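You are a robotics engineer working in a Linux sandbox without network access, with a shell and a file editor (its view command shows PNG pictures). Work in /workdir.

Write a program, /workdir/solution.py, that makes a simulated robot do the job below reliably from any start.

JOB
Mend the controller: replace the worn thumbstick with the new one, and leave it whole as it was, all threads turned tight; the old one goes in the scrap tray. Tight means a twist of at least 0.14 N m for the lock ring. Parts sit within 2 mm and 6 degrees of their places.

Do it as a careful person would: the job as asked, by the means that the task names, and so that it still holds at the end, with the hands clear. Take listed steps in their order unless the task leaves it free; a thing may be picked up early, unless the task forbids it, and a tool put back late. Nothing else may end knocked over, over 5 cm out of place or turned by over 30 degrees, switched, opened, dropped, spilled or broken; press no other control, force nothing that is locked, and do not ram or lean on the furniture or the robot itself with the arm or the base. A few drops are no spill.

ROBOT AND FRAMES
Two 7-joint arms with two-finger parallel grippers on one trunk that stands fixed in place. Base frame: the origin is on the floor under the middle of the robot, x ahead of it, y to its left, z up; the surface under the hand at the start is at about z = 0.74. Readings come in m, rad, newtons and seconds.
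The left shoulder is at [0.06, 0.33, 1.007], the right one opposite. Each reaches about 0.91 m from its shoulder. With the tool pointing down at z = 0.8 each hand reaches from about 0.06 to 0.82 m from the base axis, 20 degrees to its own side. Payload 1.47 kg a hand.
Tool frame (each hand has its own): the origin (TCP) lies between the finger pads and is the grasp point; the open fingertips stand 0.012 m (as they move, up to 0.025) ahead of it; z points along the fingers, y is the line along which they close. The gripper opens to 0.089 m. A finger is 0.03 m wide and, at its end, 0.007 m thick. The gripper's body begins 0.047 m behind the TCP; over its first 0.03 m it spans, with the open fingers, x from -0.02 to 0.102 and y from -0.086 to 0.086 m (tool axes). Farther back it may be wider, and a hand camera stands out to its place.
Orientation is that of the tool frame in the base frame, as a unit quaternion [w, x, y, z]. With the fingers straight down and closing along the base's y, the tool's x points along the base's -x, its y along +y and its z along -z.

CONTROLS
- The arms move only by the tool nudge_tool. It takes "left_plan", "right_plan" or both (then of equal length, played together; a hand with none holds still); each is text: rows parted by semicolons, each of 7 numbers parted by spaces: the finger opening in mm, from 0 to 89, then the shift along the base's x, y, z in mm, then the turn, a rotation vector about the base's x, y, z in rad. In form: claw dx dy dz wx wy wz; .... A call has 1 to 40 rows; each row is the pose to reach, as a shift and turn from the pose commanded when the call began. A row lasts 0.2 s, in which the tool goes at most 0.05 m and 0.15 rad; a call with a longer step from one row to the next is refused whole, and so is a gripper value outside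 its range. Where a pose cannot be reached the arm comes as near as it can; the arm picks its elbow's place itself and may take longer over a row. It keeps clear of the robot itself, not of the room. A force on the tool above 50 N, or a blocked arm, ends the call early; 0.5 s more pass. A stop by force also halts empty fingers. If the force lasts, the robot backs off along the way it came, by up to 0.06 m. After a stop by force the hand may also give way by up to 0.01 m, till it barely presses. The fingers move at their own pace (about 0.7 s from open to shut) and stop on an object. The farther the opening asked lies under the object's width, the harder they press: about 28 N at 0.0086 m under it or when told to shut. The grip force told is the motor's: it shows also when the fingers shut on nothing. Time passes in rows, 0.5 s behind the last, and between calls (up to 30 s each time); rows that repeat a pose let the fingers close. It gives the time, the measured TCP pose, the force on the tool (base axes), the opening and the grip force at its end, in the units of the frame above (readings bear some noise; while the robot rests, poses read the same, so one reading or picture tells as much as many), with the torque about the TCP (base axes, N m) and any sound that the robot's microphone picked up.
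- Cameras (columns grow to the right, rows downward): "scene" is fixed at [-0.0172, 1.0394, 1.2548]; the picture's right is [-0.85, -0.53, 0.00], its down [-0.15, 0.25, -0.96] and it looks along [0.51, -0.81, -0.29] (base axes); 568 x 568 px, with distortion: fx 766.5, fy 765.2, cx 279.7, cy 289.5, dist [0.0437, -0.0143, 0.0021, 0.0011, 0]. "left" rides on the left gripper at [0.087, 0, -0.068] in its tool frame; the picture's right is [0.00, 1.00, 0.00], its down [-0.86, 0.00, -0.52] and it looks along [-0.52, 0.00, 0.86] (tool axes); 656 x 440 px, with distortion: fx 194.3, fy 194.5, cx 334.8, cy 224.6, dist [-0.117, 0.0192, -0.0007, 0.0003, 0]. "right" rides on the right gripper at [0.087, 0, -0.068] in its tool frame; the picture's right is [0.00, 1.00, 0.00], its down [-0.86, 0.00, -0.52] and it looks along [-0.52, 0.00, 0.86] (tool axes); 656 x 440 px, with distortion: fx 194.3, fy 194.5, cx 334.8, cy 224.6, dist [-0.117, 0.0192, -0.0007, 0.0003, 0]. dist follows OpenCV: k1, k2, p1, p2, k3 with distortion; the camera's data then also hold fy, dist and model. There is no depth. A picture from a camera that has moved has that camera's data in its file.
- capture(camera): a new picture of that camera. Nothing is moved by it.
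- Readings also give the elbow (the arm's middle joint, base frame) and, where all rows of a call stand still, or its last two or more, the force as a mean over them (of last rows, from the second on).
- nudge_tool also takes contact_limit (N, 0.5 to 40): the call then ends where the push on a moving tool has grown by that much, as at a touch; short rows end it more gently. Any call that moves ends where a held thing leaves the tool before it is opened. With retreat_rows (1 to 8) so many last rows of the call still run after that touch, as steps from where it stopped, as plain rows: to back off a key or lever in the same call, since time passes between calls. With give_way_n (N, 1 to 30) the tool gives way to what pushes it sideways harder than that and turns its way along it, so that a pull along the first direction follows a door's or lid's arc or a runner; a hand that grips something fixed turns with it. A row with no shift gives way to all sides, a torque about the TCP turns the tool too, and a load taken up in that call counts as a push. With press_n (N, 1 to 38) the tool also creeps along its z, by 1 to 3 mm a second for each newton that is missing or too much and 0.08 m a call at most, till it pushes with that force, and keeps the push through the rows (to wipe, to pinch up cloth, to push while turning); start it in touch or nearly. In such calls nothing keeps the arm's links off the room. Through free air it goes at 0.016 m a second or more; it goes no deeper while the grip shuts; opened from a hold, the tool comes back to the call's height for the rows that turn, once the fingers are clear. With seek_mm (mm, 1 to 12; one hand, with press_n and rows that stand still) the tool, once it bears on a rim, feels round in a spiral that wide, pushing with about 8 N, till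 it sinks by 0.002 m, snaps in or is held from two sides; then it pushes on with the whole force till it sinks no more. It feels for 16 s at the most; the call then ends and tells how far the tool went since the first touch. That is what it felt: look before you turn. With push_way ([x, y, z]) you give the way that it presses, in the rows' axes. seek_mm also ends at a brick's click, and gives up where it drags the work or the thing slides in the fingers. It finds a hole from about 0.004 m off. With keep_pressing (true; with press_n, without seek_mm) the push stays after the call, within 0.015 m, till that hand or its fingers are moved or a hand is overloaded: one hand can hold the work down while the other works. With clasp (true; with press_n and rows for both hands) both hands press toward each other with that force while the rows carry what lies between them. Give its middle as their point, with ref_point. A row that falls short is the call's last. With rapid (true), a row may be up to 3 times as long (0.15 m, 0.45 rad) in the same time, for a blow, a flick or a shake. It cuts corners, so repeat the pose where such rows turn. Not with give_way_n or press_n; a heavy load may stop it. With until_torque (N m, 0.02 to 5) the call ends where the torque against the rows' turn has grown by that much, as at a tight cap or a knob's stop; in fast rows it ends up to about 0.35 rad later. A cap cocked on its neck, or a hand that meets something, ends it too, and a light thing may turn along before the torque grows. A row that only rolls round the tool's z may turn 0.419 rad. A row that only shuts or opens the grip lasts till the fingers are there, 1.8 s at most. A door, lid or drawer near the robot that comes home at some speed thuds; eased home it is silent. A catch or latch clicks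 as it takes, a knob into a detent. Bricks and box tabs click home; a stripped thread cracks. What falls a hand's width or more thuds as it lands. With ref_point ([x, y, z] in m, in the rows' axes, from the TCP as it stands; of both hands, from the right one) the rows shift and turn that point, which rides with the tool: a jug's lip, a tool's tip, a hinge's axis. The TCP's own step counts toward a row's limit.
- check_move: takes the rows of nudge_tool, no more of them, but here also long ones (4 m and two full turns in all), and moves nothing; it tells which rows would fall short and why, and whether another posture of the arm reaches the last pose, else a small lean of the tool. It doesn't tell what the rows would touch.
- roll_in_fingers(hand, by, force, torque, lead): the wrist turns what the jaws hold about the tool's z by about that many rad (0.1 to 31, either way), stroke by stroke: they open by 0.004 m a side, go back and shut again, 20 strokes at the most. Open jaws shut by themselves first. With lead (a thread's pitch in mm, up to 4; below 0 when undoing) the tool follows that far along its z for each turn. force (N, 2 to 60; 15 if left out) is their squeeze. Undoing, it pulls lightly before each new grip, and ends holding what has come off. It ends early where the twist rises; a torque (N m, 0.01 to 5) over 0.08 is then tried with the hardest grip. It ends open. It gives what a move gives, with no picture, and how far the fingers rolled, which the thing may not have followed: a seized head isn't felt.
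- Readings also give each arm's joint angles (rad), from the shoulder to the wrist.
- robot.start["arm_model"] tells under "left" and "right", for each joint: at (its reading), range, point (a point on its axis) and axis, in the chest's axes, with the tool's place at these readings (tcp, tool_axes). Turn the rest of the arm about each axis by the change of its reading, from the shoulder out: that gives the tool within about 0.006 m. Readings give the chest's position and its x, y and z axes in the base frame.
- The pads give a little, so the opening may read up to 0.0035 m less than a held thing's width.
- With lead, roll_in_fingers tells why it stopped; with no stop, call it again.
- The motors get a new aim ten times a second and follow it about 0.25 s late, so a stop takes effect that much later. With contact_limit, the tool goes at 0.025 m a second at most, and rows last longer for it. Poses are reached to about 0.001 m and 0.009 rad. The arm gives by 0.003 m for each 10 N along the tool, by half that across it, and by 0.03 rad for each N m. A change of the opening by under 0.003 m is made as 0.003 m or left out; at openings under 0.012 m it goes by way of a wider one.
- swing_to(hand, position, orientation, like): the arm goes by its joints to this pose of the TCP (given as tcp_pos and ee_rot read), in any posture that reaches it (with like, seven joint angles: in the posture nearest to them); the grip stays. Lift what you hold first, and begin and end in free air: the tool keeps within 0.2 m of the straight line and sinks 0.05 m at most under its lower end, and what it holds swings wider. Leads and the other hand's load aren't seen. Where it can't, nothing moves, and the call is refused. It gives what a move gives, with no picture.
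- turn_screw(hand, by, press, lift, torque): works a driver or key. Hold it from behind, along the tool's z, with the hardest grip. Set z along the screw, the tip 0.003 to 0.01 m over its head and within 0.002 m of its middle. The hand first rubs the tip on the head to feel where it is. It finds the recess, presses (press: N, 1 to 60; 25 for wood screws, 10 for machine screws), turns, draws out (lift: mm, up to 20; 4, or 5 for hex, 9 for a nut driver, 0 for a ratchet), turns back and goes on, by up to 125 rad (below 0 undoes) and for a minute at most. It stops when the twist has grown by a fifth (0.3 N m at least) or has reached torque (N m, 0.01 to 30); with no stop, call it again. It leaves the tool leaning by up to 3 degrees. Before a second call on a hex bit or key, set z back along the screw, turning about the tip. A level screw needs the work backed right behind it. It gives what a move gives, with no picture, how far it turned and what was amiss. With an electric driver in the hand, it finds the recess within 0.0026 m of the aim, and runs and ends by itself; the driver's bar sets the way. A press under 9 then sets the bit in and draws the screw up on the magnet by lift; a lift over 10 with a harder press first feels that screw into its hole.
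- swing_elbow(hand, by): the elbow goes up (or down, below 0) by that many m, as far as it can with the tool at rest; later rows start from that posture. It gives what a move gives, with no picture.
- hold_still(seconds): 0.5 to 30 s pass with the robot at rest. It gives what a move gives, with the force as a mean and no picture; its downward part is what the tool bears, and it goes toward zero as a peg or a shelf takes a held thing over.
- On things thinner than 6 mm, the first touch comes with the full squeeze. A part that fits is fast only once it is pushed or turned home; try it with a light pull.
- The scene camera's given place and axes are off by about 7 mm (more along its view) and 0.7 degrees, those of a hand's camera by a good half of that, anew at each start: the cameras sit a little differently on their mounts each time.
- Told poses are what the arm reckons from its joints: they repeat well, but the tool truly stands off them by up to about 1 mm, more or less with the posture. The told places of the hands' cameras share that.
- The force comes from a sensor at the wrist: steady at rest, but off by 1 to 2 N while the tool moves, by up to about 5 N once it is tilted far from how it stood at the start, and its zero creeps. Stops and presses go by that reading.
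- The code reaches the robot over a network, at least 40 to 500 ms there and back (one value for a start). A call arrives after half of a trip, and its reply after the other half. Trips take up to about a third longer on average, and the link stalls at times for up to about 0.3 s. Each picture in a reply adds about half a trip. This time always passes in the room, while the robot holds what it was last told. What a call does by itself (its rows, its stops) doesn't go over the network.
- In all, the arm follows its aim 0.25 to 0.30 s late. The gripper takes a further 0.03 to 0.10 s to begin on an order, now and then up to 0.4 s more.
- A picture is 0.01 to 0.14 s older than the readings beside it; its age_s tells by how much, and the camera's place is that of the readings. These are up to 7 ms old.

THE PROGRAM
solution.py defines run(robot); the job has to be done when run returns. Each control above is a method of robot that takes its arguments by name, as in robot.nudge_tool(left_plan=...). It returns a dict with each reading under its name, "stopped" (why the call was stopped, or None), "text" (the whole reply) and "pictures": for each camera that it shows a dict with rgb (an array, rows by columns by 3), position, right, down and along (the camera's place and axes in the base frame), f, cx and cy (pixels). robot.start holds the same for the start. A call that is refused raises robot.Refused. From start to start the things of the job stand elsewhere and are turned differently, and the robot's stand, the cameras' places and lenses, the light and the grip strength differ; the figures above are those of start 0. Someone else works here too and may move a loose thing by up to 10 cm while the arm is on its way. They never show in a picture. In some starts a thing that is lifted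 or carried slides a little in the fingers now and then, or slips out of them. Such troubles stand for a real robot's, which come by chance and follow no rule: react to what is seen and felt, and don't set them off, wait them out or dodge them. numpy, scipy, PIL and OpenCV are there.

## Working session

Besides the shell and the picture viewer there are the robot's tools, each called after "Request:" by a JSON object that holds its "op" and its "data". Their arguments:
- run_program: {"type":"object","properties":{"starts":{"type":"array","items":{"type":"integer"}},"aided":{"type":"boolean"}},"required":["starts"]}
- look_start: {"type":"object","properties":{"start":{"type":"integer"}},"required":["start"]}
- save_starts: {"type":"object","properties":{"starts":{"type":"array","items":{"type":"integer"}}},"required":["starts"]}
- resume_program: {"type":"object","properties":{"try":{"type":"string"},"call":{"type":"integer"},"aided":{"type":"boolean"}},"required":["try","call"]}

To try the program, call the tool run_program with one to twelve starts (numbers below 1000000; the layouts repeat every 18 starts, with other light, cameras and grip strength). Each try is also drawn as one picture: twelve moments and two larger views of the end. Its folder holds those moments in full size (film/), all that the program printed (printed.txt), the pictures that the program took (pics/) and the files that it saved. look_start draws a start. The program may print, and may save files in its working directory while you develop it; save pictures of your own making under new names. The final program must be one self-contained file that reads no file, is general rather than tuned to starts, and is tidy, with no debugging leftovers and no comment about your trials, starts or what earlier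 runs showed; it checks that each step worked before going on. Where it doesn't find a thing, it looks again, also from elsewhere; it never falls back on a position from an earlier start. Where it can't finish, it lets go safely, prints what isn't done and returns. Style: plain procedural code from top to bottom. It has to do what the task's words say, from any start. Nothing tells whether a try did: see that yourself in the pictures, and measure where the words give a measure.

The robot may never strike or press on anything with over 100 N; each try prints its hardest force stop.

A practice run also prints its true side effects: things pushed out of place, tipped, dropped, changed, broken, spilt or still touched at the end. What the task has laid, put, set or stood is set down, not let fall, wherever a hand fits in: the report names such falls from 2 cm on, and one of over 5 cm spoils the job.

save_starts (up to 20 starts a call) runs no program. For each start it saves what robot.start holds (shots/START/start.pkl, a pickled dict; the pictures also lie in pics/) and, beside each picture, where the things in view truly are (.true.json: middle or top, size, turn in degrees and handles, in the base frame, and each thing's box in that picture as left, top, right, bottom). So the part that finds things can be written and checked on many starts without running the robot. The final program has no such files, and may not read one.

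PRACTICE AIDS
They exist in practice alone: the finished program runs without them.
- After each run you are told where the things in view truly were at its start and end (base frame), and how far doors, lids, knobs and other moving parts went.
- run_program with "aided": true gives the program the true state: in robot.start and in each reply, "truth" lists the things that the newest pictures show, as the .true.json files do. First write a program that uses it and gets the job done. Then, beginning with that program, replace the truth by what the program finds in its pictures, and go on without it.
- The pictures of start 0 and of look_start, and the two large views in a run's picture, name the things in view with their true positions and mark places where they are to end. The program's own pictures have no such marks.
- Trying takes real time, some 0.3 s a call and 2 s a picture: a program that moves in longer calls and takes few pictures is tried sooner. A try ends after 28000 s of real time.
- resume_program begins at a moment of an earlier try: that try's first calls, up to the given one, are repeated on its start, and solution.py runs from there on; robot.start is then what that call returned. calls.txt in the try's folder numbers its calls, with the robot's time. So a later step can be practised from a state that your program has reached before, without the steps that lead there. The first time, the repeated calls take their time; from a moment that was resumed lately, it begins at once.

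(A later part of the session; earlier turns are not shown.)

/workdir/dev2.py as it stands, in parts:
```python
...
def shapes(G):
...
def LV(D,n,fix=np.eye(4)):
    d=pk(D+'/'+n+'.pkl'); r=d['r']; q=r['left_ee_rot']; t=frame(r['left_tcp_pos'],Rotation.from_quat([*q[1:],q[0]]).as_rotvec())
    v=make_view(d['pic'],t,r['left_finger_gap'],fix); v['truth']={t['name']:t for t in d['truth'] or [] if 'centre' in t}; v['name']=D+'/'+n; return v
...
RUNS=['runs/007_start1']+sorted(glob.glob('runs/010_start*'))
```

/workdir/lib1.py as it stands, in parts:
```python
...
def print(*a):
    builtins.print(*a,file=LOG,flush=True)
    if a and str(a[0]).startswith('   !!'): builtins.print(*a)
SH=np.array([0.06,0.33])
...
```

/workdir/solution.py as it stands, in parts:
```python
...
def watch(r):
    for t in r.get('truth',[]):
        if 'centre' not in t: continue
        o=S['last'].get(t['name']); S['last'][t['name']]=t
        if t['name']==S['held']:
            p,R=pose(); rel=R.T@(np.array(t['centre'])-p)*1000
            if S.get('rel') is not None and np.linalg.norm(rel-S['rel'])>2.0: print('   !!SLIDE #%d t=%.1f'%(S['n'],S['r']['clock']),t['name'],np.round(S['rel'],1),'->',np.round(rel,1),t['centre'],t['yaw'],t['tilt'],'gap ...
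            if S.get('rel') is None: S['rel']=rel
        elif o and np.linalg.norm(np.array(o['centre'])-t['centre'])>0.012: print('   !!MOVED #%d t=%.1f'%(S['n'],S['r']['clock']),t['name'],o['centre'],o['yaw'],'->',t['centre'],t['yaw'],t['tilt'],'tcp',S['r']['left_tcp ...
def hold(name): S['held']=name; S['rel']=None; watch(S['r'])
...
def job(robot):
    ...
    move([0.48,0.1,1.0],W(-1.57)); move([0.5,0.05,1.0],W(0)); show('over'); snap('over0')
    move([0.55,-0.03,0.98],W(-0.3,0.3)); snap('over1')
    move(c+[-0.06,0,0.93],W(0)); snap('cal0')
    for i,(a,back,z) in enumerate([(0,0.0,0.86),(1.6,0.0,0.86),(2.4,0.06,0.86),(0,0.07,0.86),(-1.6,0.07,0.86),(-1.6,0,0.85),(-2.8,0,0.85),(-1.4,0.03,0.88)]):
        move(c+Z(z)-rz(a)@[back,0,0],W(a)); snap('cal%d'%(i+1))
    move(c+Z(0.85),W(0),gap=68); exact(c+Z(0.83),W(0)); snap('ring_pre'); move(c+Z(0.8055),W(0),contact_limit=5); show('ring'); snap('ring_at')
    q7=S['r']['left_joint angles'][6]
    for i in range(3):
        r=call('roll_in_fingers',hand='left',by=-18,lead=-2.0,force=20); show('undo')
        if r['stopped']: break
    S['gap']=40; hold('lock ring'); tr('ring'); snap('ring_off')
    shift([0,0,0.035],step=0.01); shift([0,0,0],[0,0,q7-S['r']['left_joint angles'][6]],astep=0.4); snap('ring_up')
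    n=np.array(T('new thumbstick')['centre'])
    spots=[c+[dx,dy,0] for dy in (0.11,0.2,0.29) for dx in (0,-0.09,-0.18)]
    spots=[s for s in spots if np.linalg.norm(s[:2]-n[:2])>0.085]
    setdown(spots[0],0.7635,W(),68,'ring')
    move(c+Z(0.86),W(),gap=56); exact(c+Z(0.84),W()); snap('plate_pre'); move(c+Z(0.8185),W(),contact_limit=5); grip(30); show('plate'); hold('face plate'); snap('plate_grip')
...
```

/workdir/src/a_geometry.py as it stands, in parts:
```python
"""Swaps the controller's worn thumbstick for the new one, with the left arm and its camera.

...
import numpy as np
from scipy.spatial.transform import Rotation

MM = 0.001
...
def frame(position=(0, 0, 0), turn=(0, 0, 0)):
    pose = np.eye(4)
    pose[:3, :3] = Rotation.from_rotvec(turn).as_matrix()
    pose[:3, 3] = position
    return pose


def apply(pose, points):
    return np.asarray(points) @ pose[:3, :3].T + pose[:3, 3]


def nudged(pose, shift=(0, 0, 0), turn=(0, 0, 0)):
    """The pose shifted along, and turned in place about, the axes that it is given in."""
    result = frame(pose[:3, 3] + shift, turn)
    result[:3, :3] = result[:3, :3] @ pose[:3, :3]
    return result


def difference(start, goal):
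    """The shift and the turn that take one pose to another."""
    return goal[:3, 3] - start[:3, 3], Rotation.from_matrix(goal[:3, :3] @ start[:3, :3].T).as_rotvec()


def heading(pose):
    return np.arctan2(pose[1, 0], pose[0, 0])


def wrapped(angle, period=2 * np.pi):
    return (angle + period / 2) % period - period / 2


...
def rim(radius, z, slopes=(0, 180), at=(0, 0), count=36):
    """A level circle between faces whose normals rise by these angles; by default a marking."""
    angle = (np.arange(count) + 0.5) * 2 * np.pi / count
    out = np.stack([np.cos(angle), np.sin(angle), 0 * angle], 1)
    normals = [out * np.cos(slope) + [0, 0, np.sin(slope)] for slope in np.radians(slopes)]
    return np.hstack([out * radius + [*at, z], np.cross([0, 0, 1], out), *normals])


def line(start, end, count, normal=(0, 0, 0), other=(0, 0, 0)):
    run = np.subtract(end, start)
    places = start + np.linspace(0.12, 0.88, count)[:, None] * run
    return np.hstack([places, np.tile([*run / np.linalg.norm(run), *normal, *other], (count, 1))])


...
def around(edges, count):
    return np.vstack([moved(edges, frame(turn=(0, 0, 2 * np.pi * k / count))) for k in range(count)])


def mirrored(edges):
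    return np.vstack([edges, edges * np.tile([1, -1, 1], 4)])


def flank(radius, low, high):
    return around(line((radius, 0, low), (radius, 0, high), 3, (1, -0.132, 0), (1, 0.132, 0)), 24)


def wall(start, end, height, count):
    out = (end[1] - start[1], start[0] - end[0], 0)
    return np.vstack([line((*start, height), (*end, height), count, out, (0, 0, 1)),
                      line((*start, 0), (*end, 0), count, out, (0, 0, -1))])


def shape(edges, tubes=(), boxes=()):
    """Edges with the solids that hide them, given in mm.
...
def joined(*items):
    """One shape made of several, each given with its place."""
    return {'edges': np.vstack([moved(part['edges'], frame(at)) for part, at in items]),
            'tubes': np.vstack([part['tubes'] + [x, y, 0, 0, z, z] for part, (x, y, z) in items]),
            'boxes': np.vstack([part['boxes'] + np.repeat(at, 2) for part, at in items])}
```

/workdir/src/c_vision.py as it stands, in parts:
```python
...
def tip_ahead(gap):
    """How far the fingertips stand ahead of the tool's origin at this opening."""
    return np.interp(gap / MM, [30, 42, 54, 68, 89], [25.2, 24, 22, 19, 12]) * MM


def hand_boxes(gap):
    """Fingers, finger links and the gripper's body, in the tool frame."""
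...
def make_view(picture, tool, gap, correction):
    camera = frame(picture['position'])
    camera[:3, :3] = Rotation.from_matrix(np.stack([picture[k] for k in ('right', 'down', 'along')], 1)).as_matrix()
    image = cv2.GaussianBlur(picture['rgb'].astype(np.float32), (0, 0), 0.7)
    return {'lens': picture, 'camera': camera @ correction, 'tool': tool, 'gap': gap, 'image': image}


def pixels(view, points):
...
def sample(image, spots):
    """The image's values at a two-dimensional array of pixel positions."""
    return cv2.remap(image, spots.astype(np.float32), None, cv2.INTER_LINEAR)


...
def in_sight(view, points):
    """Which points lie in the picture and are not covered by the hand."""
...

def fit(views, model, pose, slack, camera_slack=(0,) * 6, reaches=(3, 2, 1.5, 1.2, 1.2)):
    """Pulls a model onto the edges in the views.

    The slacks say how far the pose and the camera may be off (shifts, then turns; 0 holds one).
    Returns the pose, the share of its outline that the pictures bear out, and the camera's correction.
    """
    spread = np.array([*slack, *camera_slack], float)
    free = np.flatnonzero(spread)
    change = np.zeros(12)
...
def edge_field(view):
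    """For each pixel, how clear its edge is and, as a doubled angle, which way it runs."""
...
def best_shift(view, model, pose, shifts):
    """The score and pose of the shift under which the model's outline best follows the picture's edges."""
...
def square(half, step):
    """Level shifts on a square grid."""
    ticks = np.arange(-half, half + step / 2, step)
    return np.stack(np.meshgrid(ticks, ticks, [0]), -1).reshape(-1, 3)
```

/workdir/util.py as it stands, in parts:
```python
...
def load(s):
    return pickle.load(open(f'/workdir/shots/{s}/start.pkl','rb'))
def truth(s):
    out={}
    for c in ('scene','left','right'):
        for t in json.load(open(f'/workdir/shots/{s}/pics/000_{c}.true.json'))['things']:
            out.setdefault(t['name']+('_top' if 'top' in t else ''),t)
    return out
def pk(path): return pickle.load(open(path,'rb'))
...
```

View /workdir/tmp/a.png

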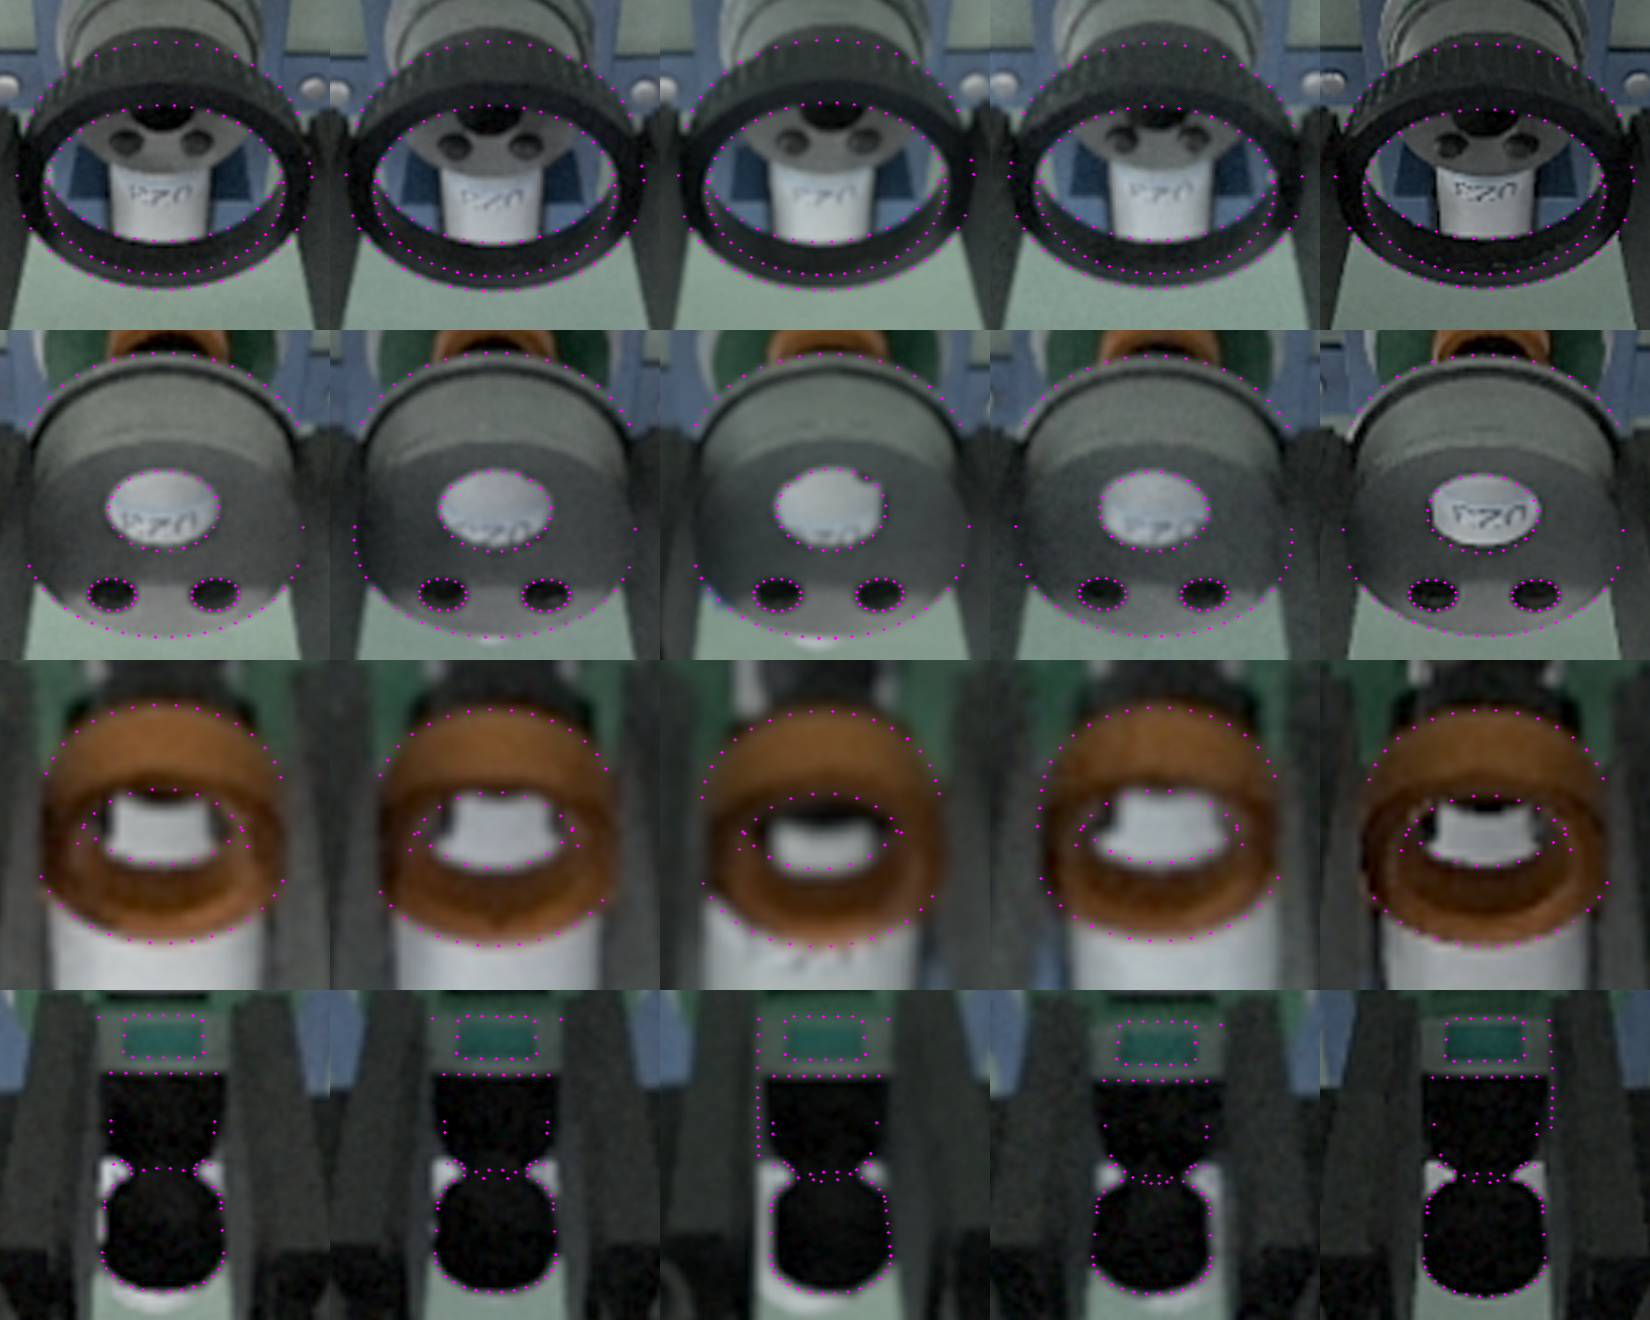

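```bash
cd /workdir && cat > t11.py <<'E'
from dev2 import *
from scipy.optimize import least_squares
cal=pk('cal.pkl'); G=json.load(open('G2.json')); SH=shapes(G); ims=[]
print('cal subsets')
for D in RUNS:
    p,fix=cal[D]; vs=[LV(D,'cal%d'%i,fix) for i in range(9)]; out=[]
    for sub in (range(9),(0,1,2,4,5,6,8),(1,2,4,5,6),(1,2,5,6)):
        m,q,c=fit([vs[i] for i in sub],SH['whole'],p,[.01,.01,0,0,0,.02],[.01]*3+[.02]*3,reaches=(2,1.5,1.2,1.2)); out.append(np.r_[(m-p)[:2,3],c[:3,3]]*1000)
    print(D[5:],*out,round(q,2))
print('direct from uncalibrated')
for D in RUNS:
    p,fix=cal[D]; vs=[LV(D,'cal%d'%i) for i in (0,1,2,4,5,6,8)]; t=time.time()
    p0=nudged(p,[.004,-.003,0],[0,0,.02]); rough=[]
    for v in vs:
        sc,m=best_shift(v,SH['whole'],p0,square(.016,.001)); m,q,_=fit([v],SH['whole'],m,[.01,.01,.01,0,0,.05]); rough.append(m)
    P=SH['whole']['edges'][::20,:3]
    def f(x):
        return np.concatenate([(pixels(dict(v,camera=v['camera']@frame(x[3:6],x[6:])),apply(nudged(p0,[*x[:2],0],[0,0,x[2]]),P))-pixels(v,apply(m,P))).ravel() for v,m in zip(vs,rough)])
    x=least_squares(f,np.zeros(9),loss='soft_l1',x_scale=.001).x
    c0=frame(x[3:6],x[6:]); m,q,c=fit([dict(v,camera=v['camera']@c0) for v in vs],SH['whole'],nudged(p0,[*x[:2],0],[0,0,x[2]]),[.01,.01,0,0,0,.02],[.01]*3+[.02]*3,reaches=(2,1.5,1.2,1.2))
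    print(D[5:],(m-p)[:2,3]*1000,(c0@c-fix)[:3,3]*1000,round(q,2),round(time.time()-t,2))
for s in range(18):
    t=util.truth(s); st=util.load(s); c=np.array(t['face plate']['centre'])
    f=lambda p: round(float(np.hypot(p[0]-.06,p[1]-.33)),3)
    print(s,c,t['face plate']['yaw'],f(c),t.get('new thumbstick',{}).get('centre'),t.get('leaflet',{}).get('centre'),t.get('leaflet',{}).get('yaw'),st['left_joint angles'][6],st['left_tcp_pos'],st['left_ee_rot'])
for D in RUNS:
    v=LV(D,'end') if os.path.exists(D+'/end.pkl') else LV(D,'over1'); print(D,v['truth'].get('leaflet'),v['truth']['face plate']['centre'])
E
python t11.py
```

```text
cal subsets
007_start1 [-0.06 -0.02  0.03  0.01  0.19] [-0.16 -0.08  0.23 -0.01  0.2 ] [-0.12 -0.08  0.27 -0.03  0.17] [-0.09 -0.12  0.25 -0.2   0.13] 0.69
010_start0 [-0.   -0.   -0.01 -0.09  0.18] [-0.   -0.04 -0.01 -0.35  0.18] [-0.   -0.06 -0.   -0.36  0.17] [-0.05 -0.08  0.02 -0.49  0.05] 0.72
010_start13 [ 0.03 -0.02 -0.07 -0.14  0.19] [ 0.03  0.01 -0.02 -0.29  0.25] [-0.05  0.05 -0.14  0.09  0.3 ] [-0.17 -0.03 -0.08 -0.23 -0.  ] 0.7
010_start14 [-0.03 -0.03  0.01 -0.03  0.2 ] [-0.04 -0.13  0.15 -0.19  0.15] [-0.03 -0.12  0.14 -0.16  0.1 ] [-0.13 -0.1   0.29 -0.3   0.03] 0.68
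010_start17 [ 0.   -0.05 -0.1  -0.1   0.22] [ 0.01 -0.07 -0.05 -0.22  0.27] [ 0.02 -0.04 -0.02 -0.21  0.33] [-0.1  -0.11  0.2  -0.31  0.06] 0.7
010_start2 [ 0.02 -0.02  0.02 -0.22  0.17] [-0.06 -0.05  0.21 -0.31  0.17] [-0.04 -0.04  0.16 -0.16  0.13] [-0.01 -0.12  0.06 -0.28  0.03] 0.71
010_start5 [-0.04 -0.03  0.06 -0.1   0.17] [ 0.01 -0.14 -0.06 -0.19  0.06] [-0.01 -0.11 -0.03 -0.09  0.06] [-0.12 -0.17  0.16 -0.29 -0.19] 0.66
010_start7 [-0.01  0.01 -0.02 -0.17  0.18] [-0.    0.07 -0.08 -0.17  0.28] [-0.03  0.02  0.34  0.06  0.26] [ 0.1  -0.05  0.09  0.09  0.27] 0.72
010_start8 [ 0.02 -0.03  0.01 -0.22  0.18] [ 0.02 -0.   -0.03 -0.27  0.21] [ 0.    0.    0.11 -0.12  0.2 ] [ 0.04 -0.03 -0.05 -0.22  0.18] 0.74
direct from uncalibrated
007_start1 [-0.16 -0.08] [ 0.23 -0.01  0.2 ] 0.71 0.55
010_start0 [-0.   -0.04] [-0.02 -0.35  0.18] 0.72 0.55
010_start13 [0.03 0.01] [-0.02 -0.28  0.25] 0.66 0.56
010_start14 [-0.05 -0.13] [ 0.16 -0.19  0.14] 0.69 0.54
010_start17 [ 0.01 -0.07] [-0.05 -0.21  0.28] 0.69 0.55
010_start2 [-0.06 -0.05] [ 0.21 -0.32  0.17] 0.71 0.58
010_start5 [ 0.01 -0.14] [-0.06 -0.18  0.06] 0.67 0.57
010_start7 [-0.01  0.06] [-0.07 -0.16  0.29] 0.7 0.54
010_start8 [ 0.02 -0.  ] [-0.04 -0.27  0.21] 0.73 0.55
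0 [0.68 0.14 0.8 ] -90.0 0.644 [0.713, 0.22, 0.756] None None 2.717 [0.4963, 0.3442, 1.0492] [-0.001, 0.0, 1.0, 0.0]
1 [0.62 0.14 0.8 ] -90.0 0.596 [0.581, -0.005, 0.756] None None -2.651 [0.3877, 0.2535, 1.053] [-0.001, -0.002, 1.0, 0.002]
2 [0.62 0.09 0.8 ] -90.0 0.614 [0.535, 0.025, 0.756] None None -2.681 [0.4286, 0.1743, 1.0793] [0.0, -0.001, 1.0, 0.0]
3 [0.62 0.09 0.8 ] -90.0 0.614 [0.517, -0.048, 0.756] None None -2.552 [0.4248, 0.1827, 1.0391] [0.0, 0.0, 1.0, 0.0]
4 [0.68 0.14 0.8 ] -90.0 0.644 [0.614, 0.023, 0.756] None None -2.356 [0.3973, 0.2383, 1.0986] [0.002, -0.001, 1.0, 0.0]
5 [ 0.62 -0.01  0.8 ] -90.0 0.659 [0.706, -0.094, 0.756] None None -2.454 [0.3797, 0.0938, 1.0721] [-0.002, 0.0, 1.0, 0.002]
6 [0.62 0.09 0.8 ] -90.0 0.614 [0.482, -0.099, 0.756] None None -2.452 [0.3398, 0.1935, 1.1125] [0.0, 0.002, 1.0, 0.001]
7 [0.72 0.14 0.8 ] -90.0 0.692 [0.775, 0.024, 0.756] None None -2.396 [0.3373, 0.1988, 1.1125] [0.0, 0.0, 1.0, 0.0]
8 [0.62 0.04 0.8 ] -90.0 0.635 [0.651, -0.017, 0.756] None None -2.457 [0.373, 0.1193, 1.0691] [0.0, 0.0, 1.0, 0.0]
9 [0.57 0.09 0.8 ] -90.0 0.568 [0.53, 0.227, 0.756] [0.812, 0.031, 0.873] -85.0 -2.709 [0.3839, 0.2589, 1.1139] [-0.001, 0.001, 1.0, 0.0]
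10 [0.68 0.04 0.8 ] -90.0 0.68 [0.652, -0.068, 0.756] None None -2.424 [0.354, 0.1675, 1.1042] [0.0, 0.0, 1.0, 0.0]
11 [0.57 0.14 0.8 ] -90.0 0.549 [0.578, -0.003, 0.756] None None -2.73 [0.3948, 0.242, 1.0897] [0.0, 0.0, 1.0, 0.0]
12 [0.72 0.14 0.8 ] -90.0 0.692 [0.774, 0.042, 0.756] None None -2.606 [0.3888, 0.2509, 1.0748] [0.0, -0.001, 1.0, 0.0]
13 [0.68 0.04 0.8 ] -90.0 0.68 [0.705, -0.013, 0.756] None None -2.702 [0.4199, 0.1946, 1.0088] [0.0, 0.0, 1.0, 0.0]
14 [0.62 0.04 0.8 ] -90.0 0.635 [0.614, -0.181, 0.756] None None -2.676 [0.4299, 0.1698, 1.0424] [0.001, 0.002, 1.0, 0.001]
15 [0.62 0.09 0.8 ] -90.0 0.614 [0.54, -0.132, 0.756] None None -2.662 [0.4355, 0.1563, 1.0498] [0.0, 0.0, 1.0, 0.0]
16 [0.68 0.14 0.8 ] -90.0 0.644 [0.607, -0.169, 0.756] None None -2.609 [0.4034, 0.2274, 1.104] [-0.001, -0.001, 1.0, 0.0]
17 [0.68 0.04 0.8 ] -90.0 0.68 [0.571, -0.076, 0.756] None None -2.426 [0.3691, 0.1308, 1.1095] [0.0, 0.0, 1.0, 0.0]
runs/007_start1 {'name': 'leaflet', 'centre': [0.863, 0.057, 0.873], 'size': [0.42, 0.193, 0.265], 'yaw': -106.0, 'tilt': 0, 'foot_top_z': [0.74, 1.005]} [0.625, 0.139, 0.798]
runs/010_start0 {'name': 'leaflet', 'centre': [0.908, 0.118, 0.873], 'size': [0.42, 0.193, 0.265], 'yaw': -84.0, 'tilt': 0, 'foot_top_z': [0.74, 1.005]} [0.675, 0.14, 0.798]
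runs/010_start13 {'name': 'leaflet', 'centre': [0.916, 0.118, 0.873], 'size': [0.42, 0.193, 0.265], 'yaw': -99.0, 'tilt': 0, 'foot_top_z': [0.74, 1.005]} [0.675, 0.04, 0.798]
runs/010_start14 {'name': 'leaflet', 'centre': [0.913, -0.04, 0.873], 'size': [0.42, 0.193, 0.265], 'yaw': -93.0, 'tilt': 0, 'foot_top_z': [0.74, 1.005]} [0.625, 0.04, 0.798]
runs/010_start17 {'name': 'leaflet', 'centre': [0.909, 0.053, 0.873], 'size': [0.42, 0.193, 0.265], 'yaw': -91.0, 'tilt': 0, 'foot_top_z': [0.74, 1.005]} [0.676, 0.04, 0.798]
runs/010_start2 {'name': 'leaflet', 'centre': [0.869, -0.048, 0.873], 'size': [0.42, 0.193, 0.265], 'yaw': -99.0, 'tilt': 0, 'foot_top_z': [0.74, 1.005]} [0.625, 0.09, 0.798]
runs/010_start5 {'name': 'leaflet', 'centre': [0.846, -0.091, 0.873], 'size': [0.42, 0.193, 0.265], 'yaw': -95.0, 'tilt': 0, 'foot_top_z': [0.74, 1.005]} [0.625, -0.01, 0.798]
runs/010_start7 {'name': 'leaflet', 'centre': [0.945, 0.032, 0.873], 'size': [0.42, 0.193, 0.265], 'yaw': -97.0, 'tilt': 0, 'foot_top_z': [0.74, 1.005]} [0.725, 0.14, 0.798]
runs/010_start8 {'name': 'leaflet', 'centre': [0.874, -0.07, 0.873], 'size': [0.42, 0.193, 0.265], 'yaw': -77.0, 'tilt': 0, 'foot_top_z': [0.74, 1.005]} [0.625, 0.04, 0.798]
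```

```bash
cd /workdir && df -h . | tail -1; du -sh runs/010_start0 runs/010_start0/pics; ls runs/010_start0/pics | head -8; ls runs/010_start0/pics | wc -l; cat runs/010_start0/pics/$(ls runs/010_start0/pics | grep json | sed -n 8p); echo; head -12 runs/010_start0/calls.txt | cut -c1-200; python -c "
import util,numpy as np
for s in (0,5):
  st=util.load(s); m=st['arm_model']['left']; print(st.keys() if s==0 else '', st['chest position']); print(m)
d=util.pk('runs/010_start0/cal1.pkl'); print(d['r'].keys(), d['pic'].keys())
"; grep -n -A3 -B6 'LOST' runs/010_start8/log.txt | cut -c1-330; grep -h 'SLIDE\|MOVED' runs/*/log.txt | cut -c1-250
```

```text
/dev/vda        252G  2.3G   79G   3% /
88M	runs/010_start0
000_left.json
000_left.png
000_right.json
000_right.png
000_scene.json
000_scene.png
002_scene.json
002_scene.png
144
{"position": [0.4231, 0.178, 1.0929], "right": [-0.654, 0.7565, 0.0029], "down": [0.6486, 0.5587, 0.517], "along": [0.3895, 0.34, -0.8559], "f": 194.3, "cx": 334.8, "cy": 224.6, "fy": 194.5, "dist": [-0.117, 0.0192, -0.0007, 0.0003, 0], "model": "radial", "age_s": 0.093}
1 2.2 s swing_to
2 2.4 s capture
3 4.6 s nudge_tool
4 5.6 s nudge_tool
5 5.8 s capture
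6 6.8 s nudge_tool
7 7.0 s capture
8 8.0 s nudge_tool
9 8.2 s capture
10 9.3 s nudge_tool
11 9.4 s capture
12 13.7 s nudge_tool
dict_keys(['stopped', 'text', 'clock', 'left_tcp_pos', 'left_ee_rot', 'left_wrist_force', 'left_ft_torque', 'left_finger_gap', 'left_grasp_force', 'left_joint angles', 'left_elbow', 'right_tcp_pos', 'right_ee_rot', 'right_wrist_force', 'right_ft_torque', 'right_finger_gap', 'right_grasp_force', 'right_joint angles', 'right_elbow', 'chest position', 'chest axes', 'pictures', 'arm_model']) [0.0, 0.0, 1.0069]
{'at': [-1.46782, -0.50894, 1.16291, 1.93836, 0.4674, 1.4378, 2.71783], 'range': [[-3.05433, 3.05433], [-2.02458, 2.05949], [-3.05433, 3.05433], [-0.05236, 3.15905], [-3.05433, 3.05433], [-1.65806, 3.10669], [-3.05433, 3.05433]], 'point': [[0.06, 0.33, 0.0], [0.06, 0.33, 0.0], [0.0453, 0.188, 0.2559], [0.0951, 0.2011, 0.266], [0.4273, 0.3127, 0.2889], [0.4273, 0.3127, 0.2889], [0.4965, 0.3439, 0.1918]], 'axis': [[0.0, 0.0, -1.0], [-0.9947, 0.1029, 0.0], [0.0501, 0.4847, -0.8733], [-0.3122, 0.8382, 0.4473], [-0.9033, -0.4076, 0.1334], [-0.4112, 0.9115, 0.0008], [0.0011, -0.0004, 1.0]], 'slides': [False, False, False, False, False, False, False], 'tcp': [0.4963, 0.344, 0.042], 'tool_axes': [[-1.0, 0.0, 0.0011], [0.0, 1.0, 0.0004], [-0.0011, 0.0004, -1.0]]}
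 [0.0, -0.0001, 1.007]
{'at': [0.87563, -0.27873, -0.20455, 2.01935, -0.0576, 1.4001, -2.45393], 'range': [[-3.05433, 3.05433], [-2.02458, 2.05949], [-3.05433, 3.05433], [-0.05236, 3.15905], [-3.05433, 3.05433], [-1.65806, 3.10669], [-3.05433, 3.05433]], 'point': [[0.06, 0.33, 0.0], [0.06, 0.33, 0.0], [0.0084, 0.3919, 0.2817], [0.0482, 0.3608, 0.2958], [0.3218, 0.1413, 0.3124], [0.3218, 0.1413, 0.3124], [0.3802, 0.0933, 0.2151]], 'axis': [[0.0, 0.0, -1.0], [0.7679, 0.6405, 0.0], [0.1763, -0.2113, -0.9614], [0.6269, 0.7771, -0.0559], [-0.7603, 0.6258, 0.1741], [0.6356, 0.772, 0.0008], [0.0028, -0.0033, 1.0]], 'slides': [False, False, False, False, False, False, False], 'tcp': [0.3798, 0.0938, 0.0653], 'tool_axes': [[-1.0, 0.0011, 0.0028], [0.0011, 1.0, 0.0033], [-0.0028, 0.0033, -1.0]]}
dict_keys(['stopped', 'clock', 'left_tcp_pos', 'left_ee_rot', 'left_wrist_force', 'left_ft_torque', 'left_finger_gap', 'left_grasp_force', 'left_joint angles', 'left_elbow', 'left hand out of reach, approached as far as the arm can', 'right_tcp_pos', 'right_ee_rot', 'right_wrist_force', 'right_ft_torque', 'right_finger_gap', 'right_grasp_force', 'right_joint angles', 'right_elbow', "left joints allow a turn about the tool's z of", 'chest position', 'chest axes', 'truth']) dict_keys(['position', 'right', 'down', 'along', 'f', 'cx', 'cy', 'fy', 'dist', 'model', 'age_s', 'rgb'])
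8-down ring #42 t=121.0 [625.6 150.3 764.4] [-0.002 -0.002  0.002] F [-0.1, 0.0, 0.3] Tz -0.01 gap 0.0544 23.5 stopped in row 6 (left hand): the force on the tool changed by as much q7 0.278 
9-plate #53 t=133.4 [624.1  40.4 818.5] [-0.004  0.004 -0.006] F [-0.2, 0.0, 0.1] Tz 0.0 gap 0.042 23.5  q7 0.456 
10-       nudge_tool ["stopped in row 6 (left hand): the force on the tool changed by as much as was asked; the commanded pose now lies on the row's line, as far along as the tool got"]
11-down plate #60 t=141.6 [535.5 149.3 769.5] [0.006 0.    0.   ] F [0.0, 0.0, 0.4] Tz 0.0 gap 0.042 24.0 stopped in row 6 (left hand): the force on the tool changed by as much q7 0.351 
12-collar #71 t=156.1 [635.9  40.1 821.4] [-0.002 -0.006  0.   ] F [0.0, -0.1, 0.0] Tz 0.01 gap 0.0216 18.2  q7 0.464 
13-   !!SLIDE #75 t=161.0 dust collar [-4.   0.1 22.4] -> [-15.7   4.4 107.2] [0.429, 0.145, 0.744] -123.0 2 gap 0.0176
14:   !!LOST dust collar ['stopped in row 6 (left hand): the held thing left the tool; the commanded pose is now the measured one'] stopped in row 6 (left hand): the held thing left the tool; the commanded pose is now the measured one
15-      T new thumbstick [0.651, -0.017, 0.756] -159.0 0 [0.74, 0.773]
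16-      T dust collar [0.43, 0.145, 0.744] -123.0 0 [0.74, 0.748]
17-      T face plate [0.537, 0.149, 0.749] -90.0 0 [0.74, 0.757]
   !!SLIDE #152 t=227.3 dust collar [-3.7 -0.3 23.1] -> [-3.4 -0.5 20.7] [0.49, 0.149, 0.831] -74.0 0 gap 0.0208
   !!SLIDE #37 t=114.6 lock ring [ 0.5  1.2 17.3] -> [ 1.  -1.2 17.5] [0.625, 0.039, 0.834] -83.0 1 gap 0.0544
   !!MOVED #99 t=196.3 worn thumbstick [0.689, -0.166, 0.762] -129.0 -> [0.681, -0.15, 0.752] -144.0 95 tcp [0.6849, -0.1633, 0.7769]
   !!MOVED #141 t=230.7 dust collar [0.442, 0.2, 0.744] -90.0 -> [0.487, 0.245, 0.744] -90.0 0 tcp [0.4471, 0.2, 0.8021]
   !!MOVED #142 t=231.7 dust collar [0.487, 0.245, 0.744] -90.0 -> [0.505, 0.262, 0.744] -90.0 0 tcp [0.4454, 0.1999, 0.8017]
   !!SLIDE #37 t=108.1 lock ring [-0.2  1.6 19. ] -> [ 1.  -0.1 19.1] [0.625, -0.01, 0.832] -86.0 0 gap 0.0542
   !!MOVED #104 t=170.1 new thumbstick [0.706, -0.094, 0.756] -179.0 -> [0.719, -0.05, 0.756] -179.0 0 tcp [0.7005, -0.0902, 0.817]
   !!SLIDE #75 t=161.0 dust collar [-4.   0.1 22.4] -> [-15.7   4.4 107.2] [0.429, 0.145, 0.744] -123.0 2 gap 0.0176
```

```bash
cd /workdir && cat G2.json && cat > src/b_parts.py <<'E'
RING = shape([rim(27.8, 0.6, (-90, 0), count=48), rim(27.2, 10.5, (0, 90), count=48),
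              rim(21.9, 10.85, count=48), rim(24.25, 0.25, (180, 270))],
             tubes=[[0, 0, 22.3, 26.5, 8.5, 10], [0, 0, 24.3, 26.5, 1, 9]])
PLATE = shape([rim(20.9, 16.6, (0, 90), count=48), rim(23.75, 0, (-90, 0), count=48),
               rim(7.9, 16.65, at=(7.3, 0), count=24), mirrored(rim(3.7, 16.65, at=(-10.4, 8.05), count=16))],
              tubes=[[0, 0, 0, 20.6, 1, 16.2], [0, 0, 0, 23, 0.6, 2]])
COLLAR = shape([rim(10.7, -0.1, (-90, 0)), rim(10.8, 6.95, (0, 90)), flank(10.85, 1, 7),
                rim(7.25, 6.65, (90, 180), count=24), rim(7.6, 0.25, (180, 270), count=24)],
               tubes=[[0, 0, 8, 10.3, 0.8, 6.3]])
PATCH = (1, 0, -0.35), (-1, 0, -0.35)
STICK_SIDE = np.vstack([line((8.4, -8.4, 11.45), (8.4, 8.4, 11.45), 8),
                        line((8.4, 8.4, 0), (8.4, 8.4, 11.45), 4, (1, 0, 0), (0, 1, 0)),
                        line((8.4, -5, 0.85), (8.4, 5, 0.85), 5, *PATCH),
                        line((8.4, -5, 8.7), (8.4, 5, 8.7), 5, *PATCH),
                        mirrored(line((8.4, 5, 0.85), (8.4, 5, 8.7), 3, *PATCH))])
STICK = shape([around(STICK_SIDE, 4), rim(6.55, 12.45, (-15, 15), count=20), rim(5.7, 15.75, (15, 45), count=20),
               rim(3.3, 18.15, (45, 75), count=20), rim(6.7, 24.65, (-90, 0), count=28),
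               rim(6.65, 31.6, (0, 90), count=28), flank(6.7, 24, 32)],
              tubes=[[0, 0, 0, 6.4, 25, 31.2], [0, 0, 0, 4.5, 11, 17]], boxes=[[-8.1, 8.1, -8.1, 8.1, 0.3, 11]])
CRADLE_HALF = np.vstack([wall((39.9, 0), (39.9, 39.9), 6.4, 8), wall((39.9, 39.9), (-24, 39.9), 6.4, 12),
                         wall((-27.75, 43), (-27.75, 62.1), 2.75, 4), wall((-27.75, 62.1), (-52.15, 62.1), 2.75, 5),
                         wall((-52.15, 62.1), (-52.15, 43), 2.75, 4), wall((-56, 39.9), (-114.85, 39.9), 6.4, 12),
                         wall((-114.85, 39.9), (-114.85, 18), 6.4, 4)])
CRADLE = shape([mirrored(CRADLE_HALF)],
               tubes=[[0, 0, 0, 16, 6, 25], [0, 0, 0, 26, 25, 45], [7, 0, 0, 7.5, 45, 77.5]],
               boxes=[[-114.5, 39.5, -39.5, 39.5, 0.3, 6], [-52, -28, -62, 62, 0.3, 2.4],
                      [-118, -20, -19, 19, 10, 42], [-96, -62, -30, 30, 6, 36]])
CONTROLLER = joined((CRADLE, (0, 0, 0)), (dict(RING, edges=RING['edges'][:96]), (0, 0, 42 * MM)),
                    (PLATE, (0, 0, 49 * MM)))
TRAY = shape([np.zeros((0, 12))], boxes=[[-55, 55, -42.5, 42.5, 0, 4], [-55, 55, -42.5, -39, 0, 26],
                                         [-55, 55, 39, 42.5, 0, 26], [-55, -51.5, -42.5, 42.5, 0, 26],
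                                         [51.5, 55, -42.5, 42.5, 0, 26]])

# All in mm. seat: the part's place in the controller. entry: how far above it the part first meets its fit.
# grips: the width gripped, the height at which, and how far the fingers stand forward of the middle;
# the first is the one that fits into the controller. sides: how many turns of the part look alike (0: round).
THUMBSTICK = {'shape': STICK, 'height': 33, 'seat': (7, 0, 44), 'entry': 8, 'sides': 4,
              'grips': [(16.8, 9.3, 4), (13.8, 27.5, 0)]}
PARTS = {
    'lock ring': {'shape': RING, 'height': 12, 'seat': (0, 0, 46), 'entry': 14, 'sides': 0, 'grips': [(54.3, 5, 0)]},
    'face plate': {'shape': PLATE, 'height': 17, 'seat': (0, 0, 49), 'entry': 16, 'sides': 1, 'grips': [(41.9, 9.5, 0)]},
    'dust collar': {'shape': COLLAR, 'height': 8, 'seat': (7, 0, 55), 'entry': 24, 'sides': 0, 'grips': [(21.6, 5.3, 4)]},
    'worn thumbstick': THUMBSTICK,
    'new thumbstick': THUMBSTICK,
}
THREAD_LENGTH = 4 * MM
THREAD_PITCH_MM = 2
TIGHTENING_TORQUE = 0.25
CONTROLLER_TOP = 77 * MM
TRAY_FLOOR = 4 * MM


E
cat > src/d_motion.py <<'E'
# ---------------------------------------------------------------- the arm

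SHOULDER = np.array([0.06, 0.33, 1.007])
RIGHT_ARM_RAISED = [0.15, 0.05, 0, 1.45, 0, 1.64, -2.6]
state = {}


def act(control, **arguments):
    reply = getattr(state['robot'], control)(**arguments)
    if 'left_tcp_pos' in reply:
        state['reading'] = reply
    return reply


def tool():
    w, x, y, z = state['reading']['left_ee_rot']
    return frame(state['reading']['left_tcp_pos'], Rotation.from_quat([x, y, z, w]).as_rotvec())


def finger_gap():
    return state['reading']['left_finger_gap']


def look():
    picture = act('capture', camera='left')['pictures']['left']
    return make_view(picture, tool(), finger_gap(), state['camera_correction'])


def hand_pose(position, yaw, tilt=0.0):
    """Fingers down with the camera on the side of this heading, then tilted to point that way."""
    return frame(position, (0, 0, yaw)) @ frame(turn=(0, -tilt, 0)) @ np.diag([1.0, -1, -1, 1])


def bearing(position):
    return np.arctan2(position[1] - SHOULDER[1], position[0] - SHOULDER[0])


def reachable(pose):
    """Whether the wrist, which lies behind and beside the tool, is within the arm's length."""
    back = apply(pose, (0, 0, -0.247)) - SHOULDER
    along = back @ pose[:3, 2]
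    across = np.linalg.norm(back - along * pose[:3, 2])
    return 0.2 < np.hypot(along, across - 0.076) < 0.638 and abs(wrapped(heading(pose) - bearing(pose[:3, 3]))) < 2.2


def move(goal, step=0.04, **options):
    """Moves the tool in a straight line; tells whether something stopped it."""
    shift, turn = difference(tool(), goal)
    count = min(int(max(np.linalg.norm(shift) / step, np.linalg.norm(turn) / 0.14)) + 1, 40)
    rows = [[state['opening'] / MM, *shift / MM * k / count, *turn * k / count] for k in range(1, count + 1)]
    reply = act('nudge_tool', left_plan='; '.join(' '.join(f'{n:.4f}' for n in row) for row in rows), **options)
    if state['held'] and finger_gap() < state['opening'] + 3 * MM:
        print(f"The {state['held']} slipped out of the fingers.")
        state['places'][state['held']] = tool() @ state['in_hand']
        state['held'] = None
    return bool(reply['stopped'])


def settle(goal):
    """Works off what is left of the way to a pose; tells whether the tool is there."""
    for _ in range(4):
        shift, turn = difference(tool(), goal)
        if np.linalg.norm(shift) < 0.3 * MM and np.linalg.norm(turn) < 0.006:
            break
        move(goal, contact_limit=8)
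    return np.linalg.norm(difference(tool(), goal)[0]) < 1.5 * MM


def lower(goal, force=4):
    """Goes slowly to a pose; tells whether it touched something on the way."""
    return move(goal, step=2 * MM, contact_limit=force)


def set_fingers(opening):
    state['opening'] = float(np.clip(opening, 0, 0.089))
    act('nudge_tool', left_plan=f"{state['opening'] / MM:.1f} 0 0 0 0 0 0")


def raised(pose, by):
    return nudged(pose, (0, 0, by))


def above_everything(pose):
    """The pose lifted until the fingers and what they hold would pass over the controller."""
    hanging = max(np.linalg.norm(state['in_hand'][:3, 3]) if state['held'] else 0, 0.03)
    return raised(pose, max(state['table'] + CONTROLLER_TOP + 0.008 + hanging - pose[2, 3], 0))


def rise():
    goal = above_everything(tool())
    if goal[2, 3] > tool()[2, 3] + 2 * MM:
        move(goal, step=0.007)


def travel(goal):
    """Goes up, across and down to a pose, turning the wrist the way that its range allows."""
    rise()
    here = tool()
    wound = state['reading']['left_joint angles'][6]
    wound += wrapped(heading(here) - bearing(here[:3, 3]) - wound)
    turn = wrapped(heading(goal) - bearing(goal[:3, 3])) - wound
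    if abs(turn) > 2:
        move(nudged(here, turn=(0, 0, turn / 2)))
    high = above_everything(goal)
    move(high)
    if high[2, 3] > goal[2, 3] + MM:
        move(goal, step=0.01, contact_limit=6)


def look_down(position, height=0.115):
    """A picture from straight above a place, with the hand leaning out of the light."""
    yaw = bearing(position)
    for back, tilt in (0.06, 0.3), (0.06, 0.5), (0.1, 0.6), (0.15, 0.7):
        goal = hand_pose((position[0] - back * np.cos(yaw), position[1] - back * np.sin(yaw), state['table'] + height),
                         yaw, tilt)
        if reachable(goal):
            break
    travel(goal)
    return look()


def raise_right_arm():
    """Takes the right arm up and out of the left one's way."""
    model = state['reading']['arm_model']['right']
    pose = frame(state['reading']['chest position'])
    for at, point, axis, angle in zip(model['at'], model['point'], model['axis'], RIGHT_ARM_RAISED):
        pose = pose @ frame(point, np.multiply(axis, angle - at)) @ frame(np.negative(point))
    x, y, z, w = Rotation.from_matrix(pose[:3, :3] @ np.transpose(model['tool_axes'])).as_quat()
    act('swing_to', hand='right', position=apply(pose, model['tcp']).tolist(), orientation=[w, x, y, z],
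        like=RIGHT_ARM_RAISED)


E
cat > src/e_table.py <<'E'
# ---------------------------------------------------------------- what stands on the table

CELL = 2.5 * MM
GRID = np.stack(np.meshgrid(np.arange(0.15, 1.05, CELL), np.arange(-0.5, 0.7, CELL), [0], indexing='ij'), -1)[:, :, 0]
STATIONS = [(0.56, 0.3), (0.6, 0.08), (0.6, -0.1), (0.42, 0.1), (0.68, 0.22), (0.5, -0.2), (0.5, 0.48)]
RED, GREEN, BLUE = range(3)


def tint(colours, channel):
    """How far one colour channel stands out from the other two."""
    level = colours.mean(-1)
    return 1.5 * (colours[..., channel] - level) / (level + 15)


def cells(points):
    """The rows and columns of the table's grid under these points."""
    index = np.round((points[..., :2] - GRID[0, 0, :2]) / CELL).astype(int)
    return tuple(np.moveaxis(np.clip(index, 0, np.subtract(GRID.shape[:2], 1)), -1, 0))


def from_above(view, values, height):
    """Per-pixel values laid out on the table's grid at this height; nan where it is not seen."""
    points = GRID + [0, 0, state['table'] + height]
    seen = in_sight(view, points.reshape(-1, 3)).reshape(GRID.shape[:2])
    return np.where(seen, sample(values.astype(np.float32), pixels(view, points)), np.nan)


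def disc(radius):
    return cv2.getStructuringElement(cv2.MORPH_ELLIPSE, (2 * round(radius / CELL) + 1,) * 2)


def patches(mask, least_area):
    """The grid points of each large enough patch of a mask, with narrow breaks bridged; largest first."""
    count, labels = cv2.connectedComponents(cv2.morphologyEx(mask.astype(np.uint8), cv2.MORPH_CLOSE, disc(0.012)))
    found = [GRID[labels == label] for label in range(1, count)]
    return sorted((points for points in found if len(points) * CELL ** 2 > least_area), key=len, reverse=True)


def solids(without=None):
    """The corner points of each solid piece of the things whose places are known."""
    ring = rim(1, 0, count=12)[:, :3]
    things = [(CONTROLLER, state['controller']), (TRAY, state['tray'])]
    things += [(PARTS[name]['shape'], pose) for name, pose in state['places'].items()
               if name not in (without, state['held'])]
    for model, pose in things:
        for box in model['boxes']:
            yield apply(pose, np.stack(np.meshgrid(*box.reshape(3, 2)), -1).reshape(-1, 3))
        for x, y, _, radius, *levels in model['tubes']:
            yield apply(pose, np.vstack([ring * radius + [x, y, z] for z in levels]))


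def filled(size, corners):
    mask = np.zeros(size, np.uint8)
    cv2.fillConvexPoly(mask, cv2.convexHull(np.round(corners).astype(np.int32)), 1)
    return mask


def heights(without=None):
    """How high things stand over each cell of the table's grid."""
    result = state['surroundings'].copy()
    for corners in solids(without):
        footprint = filled(result.shape, np.stack(cells(corners)[::-1], 1))
        result = np.maximum(result, footprint * np.float32(corners[:, 2].max() - state['table']))
    return result


def map_surroundings(views):
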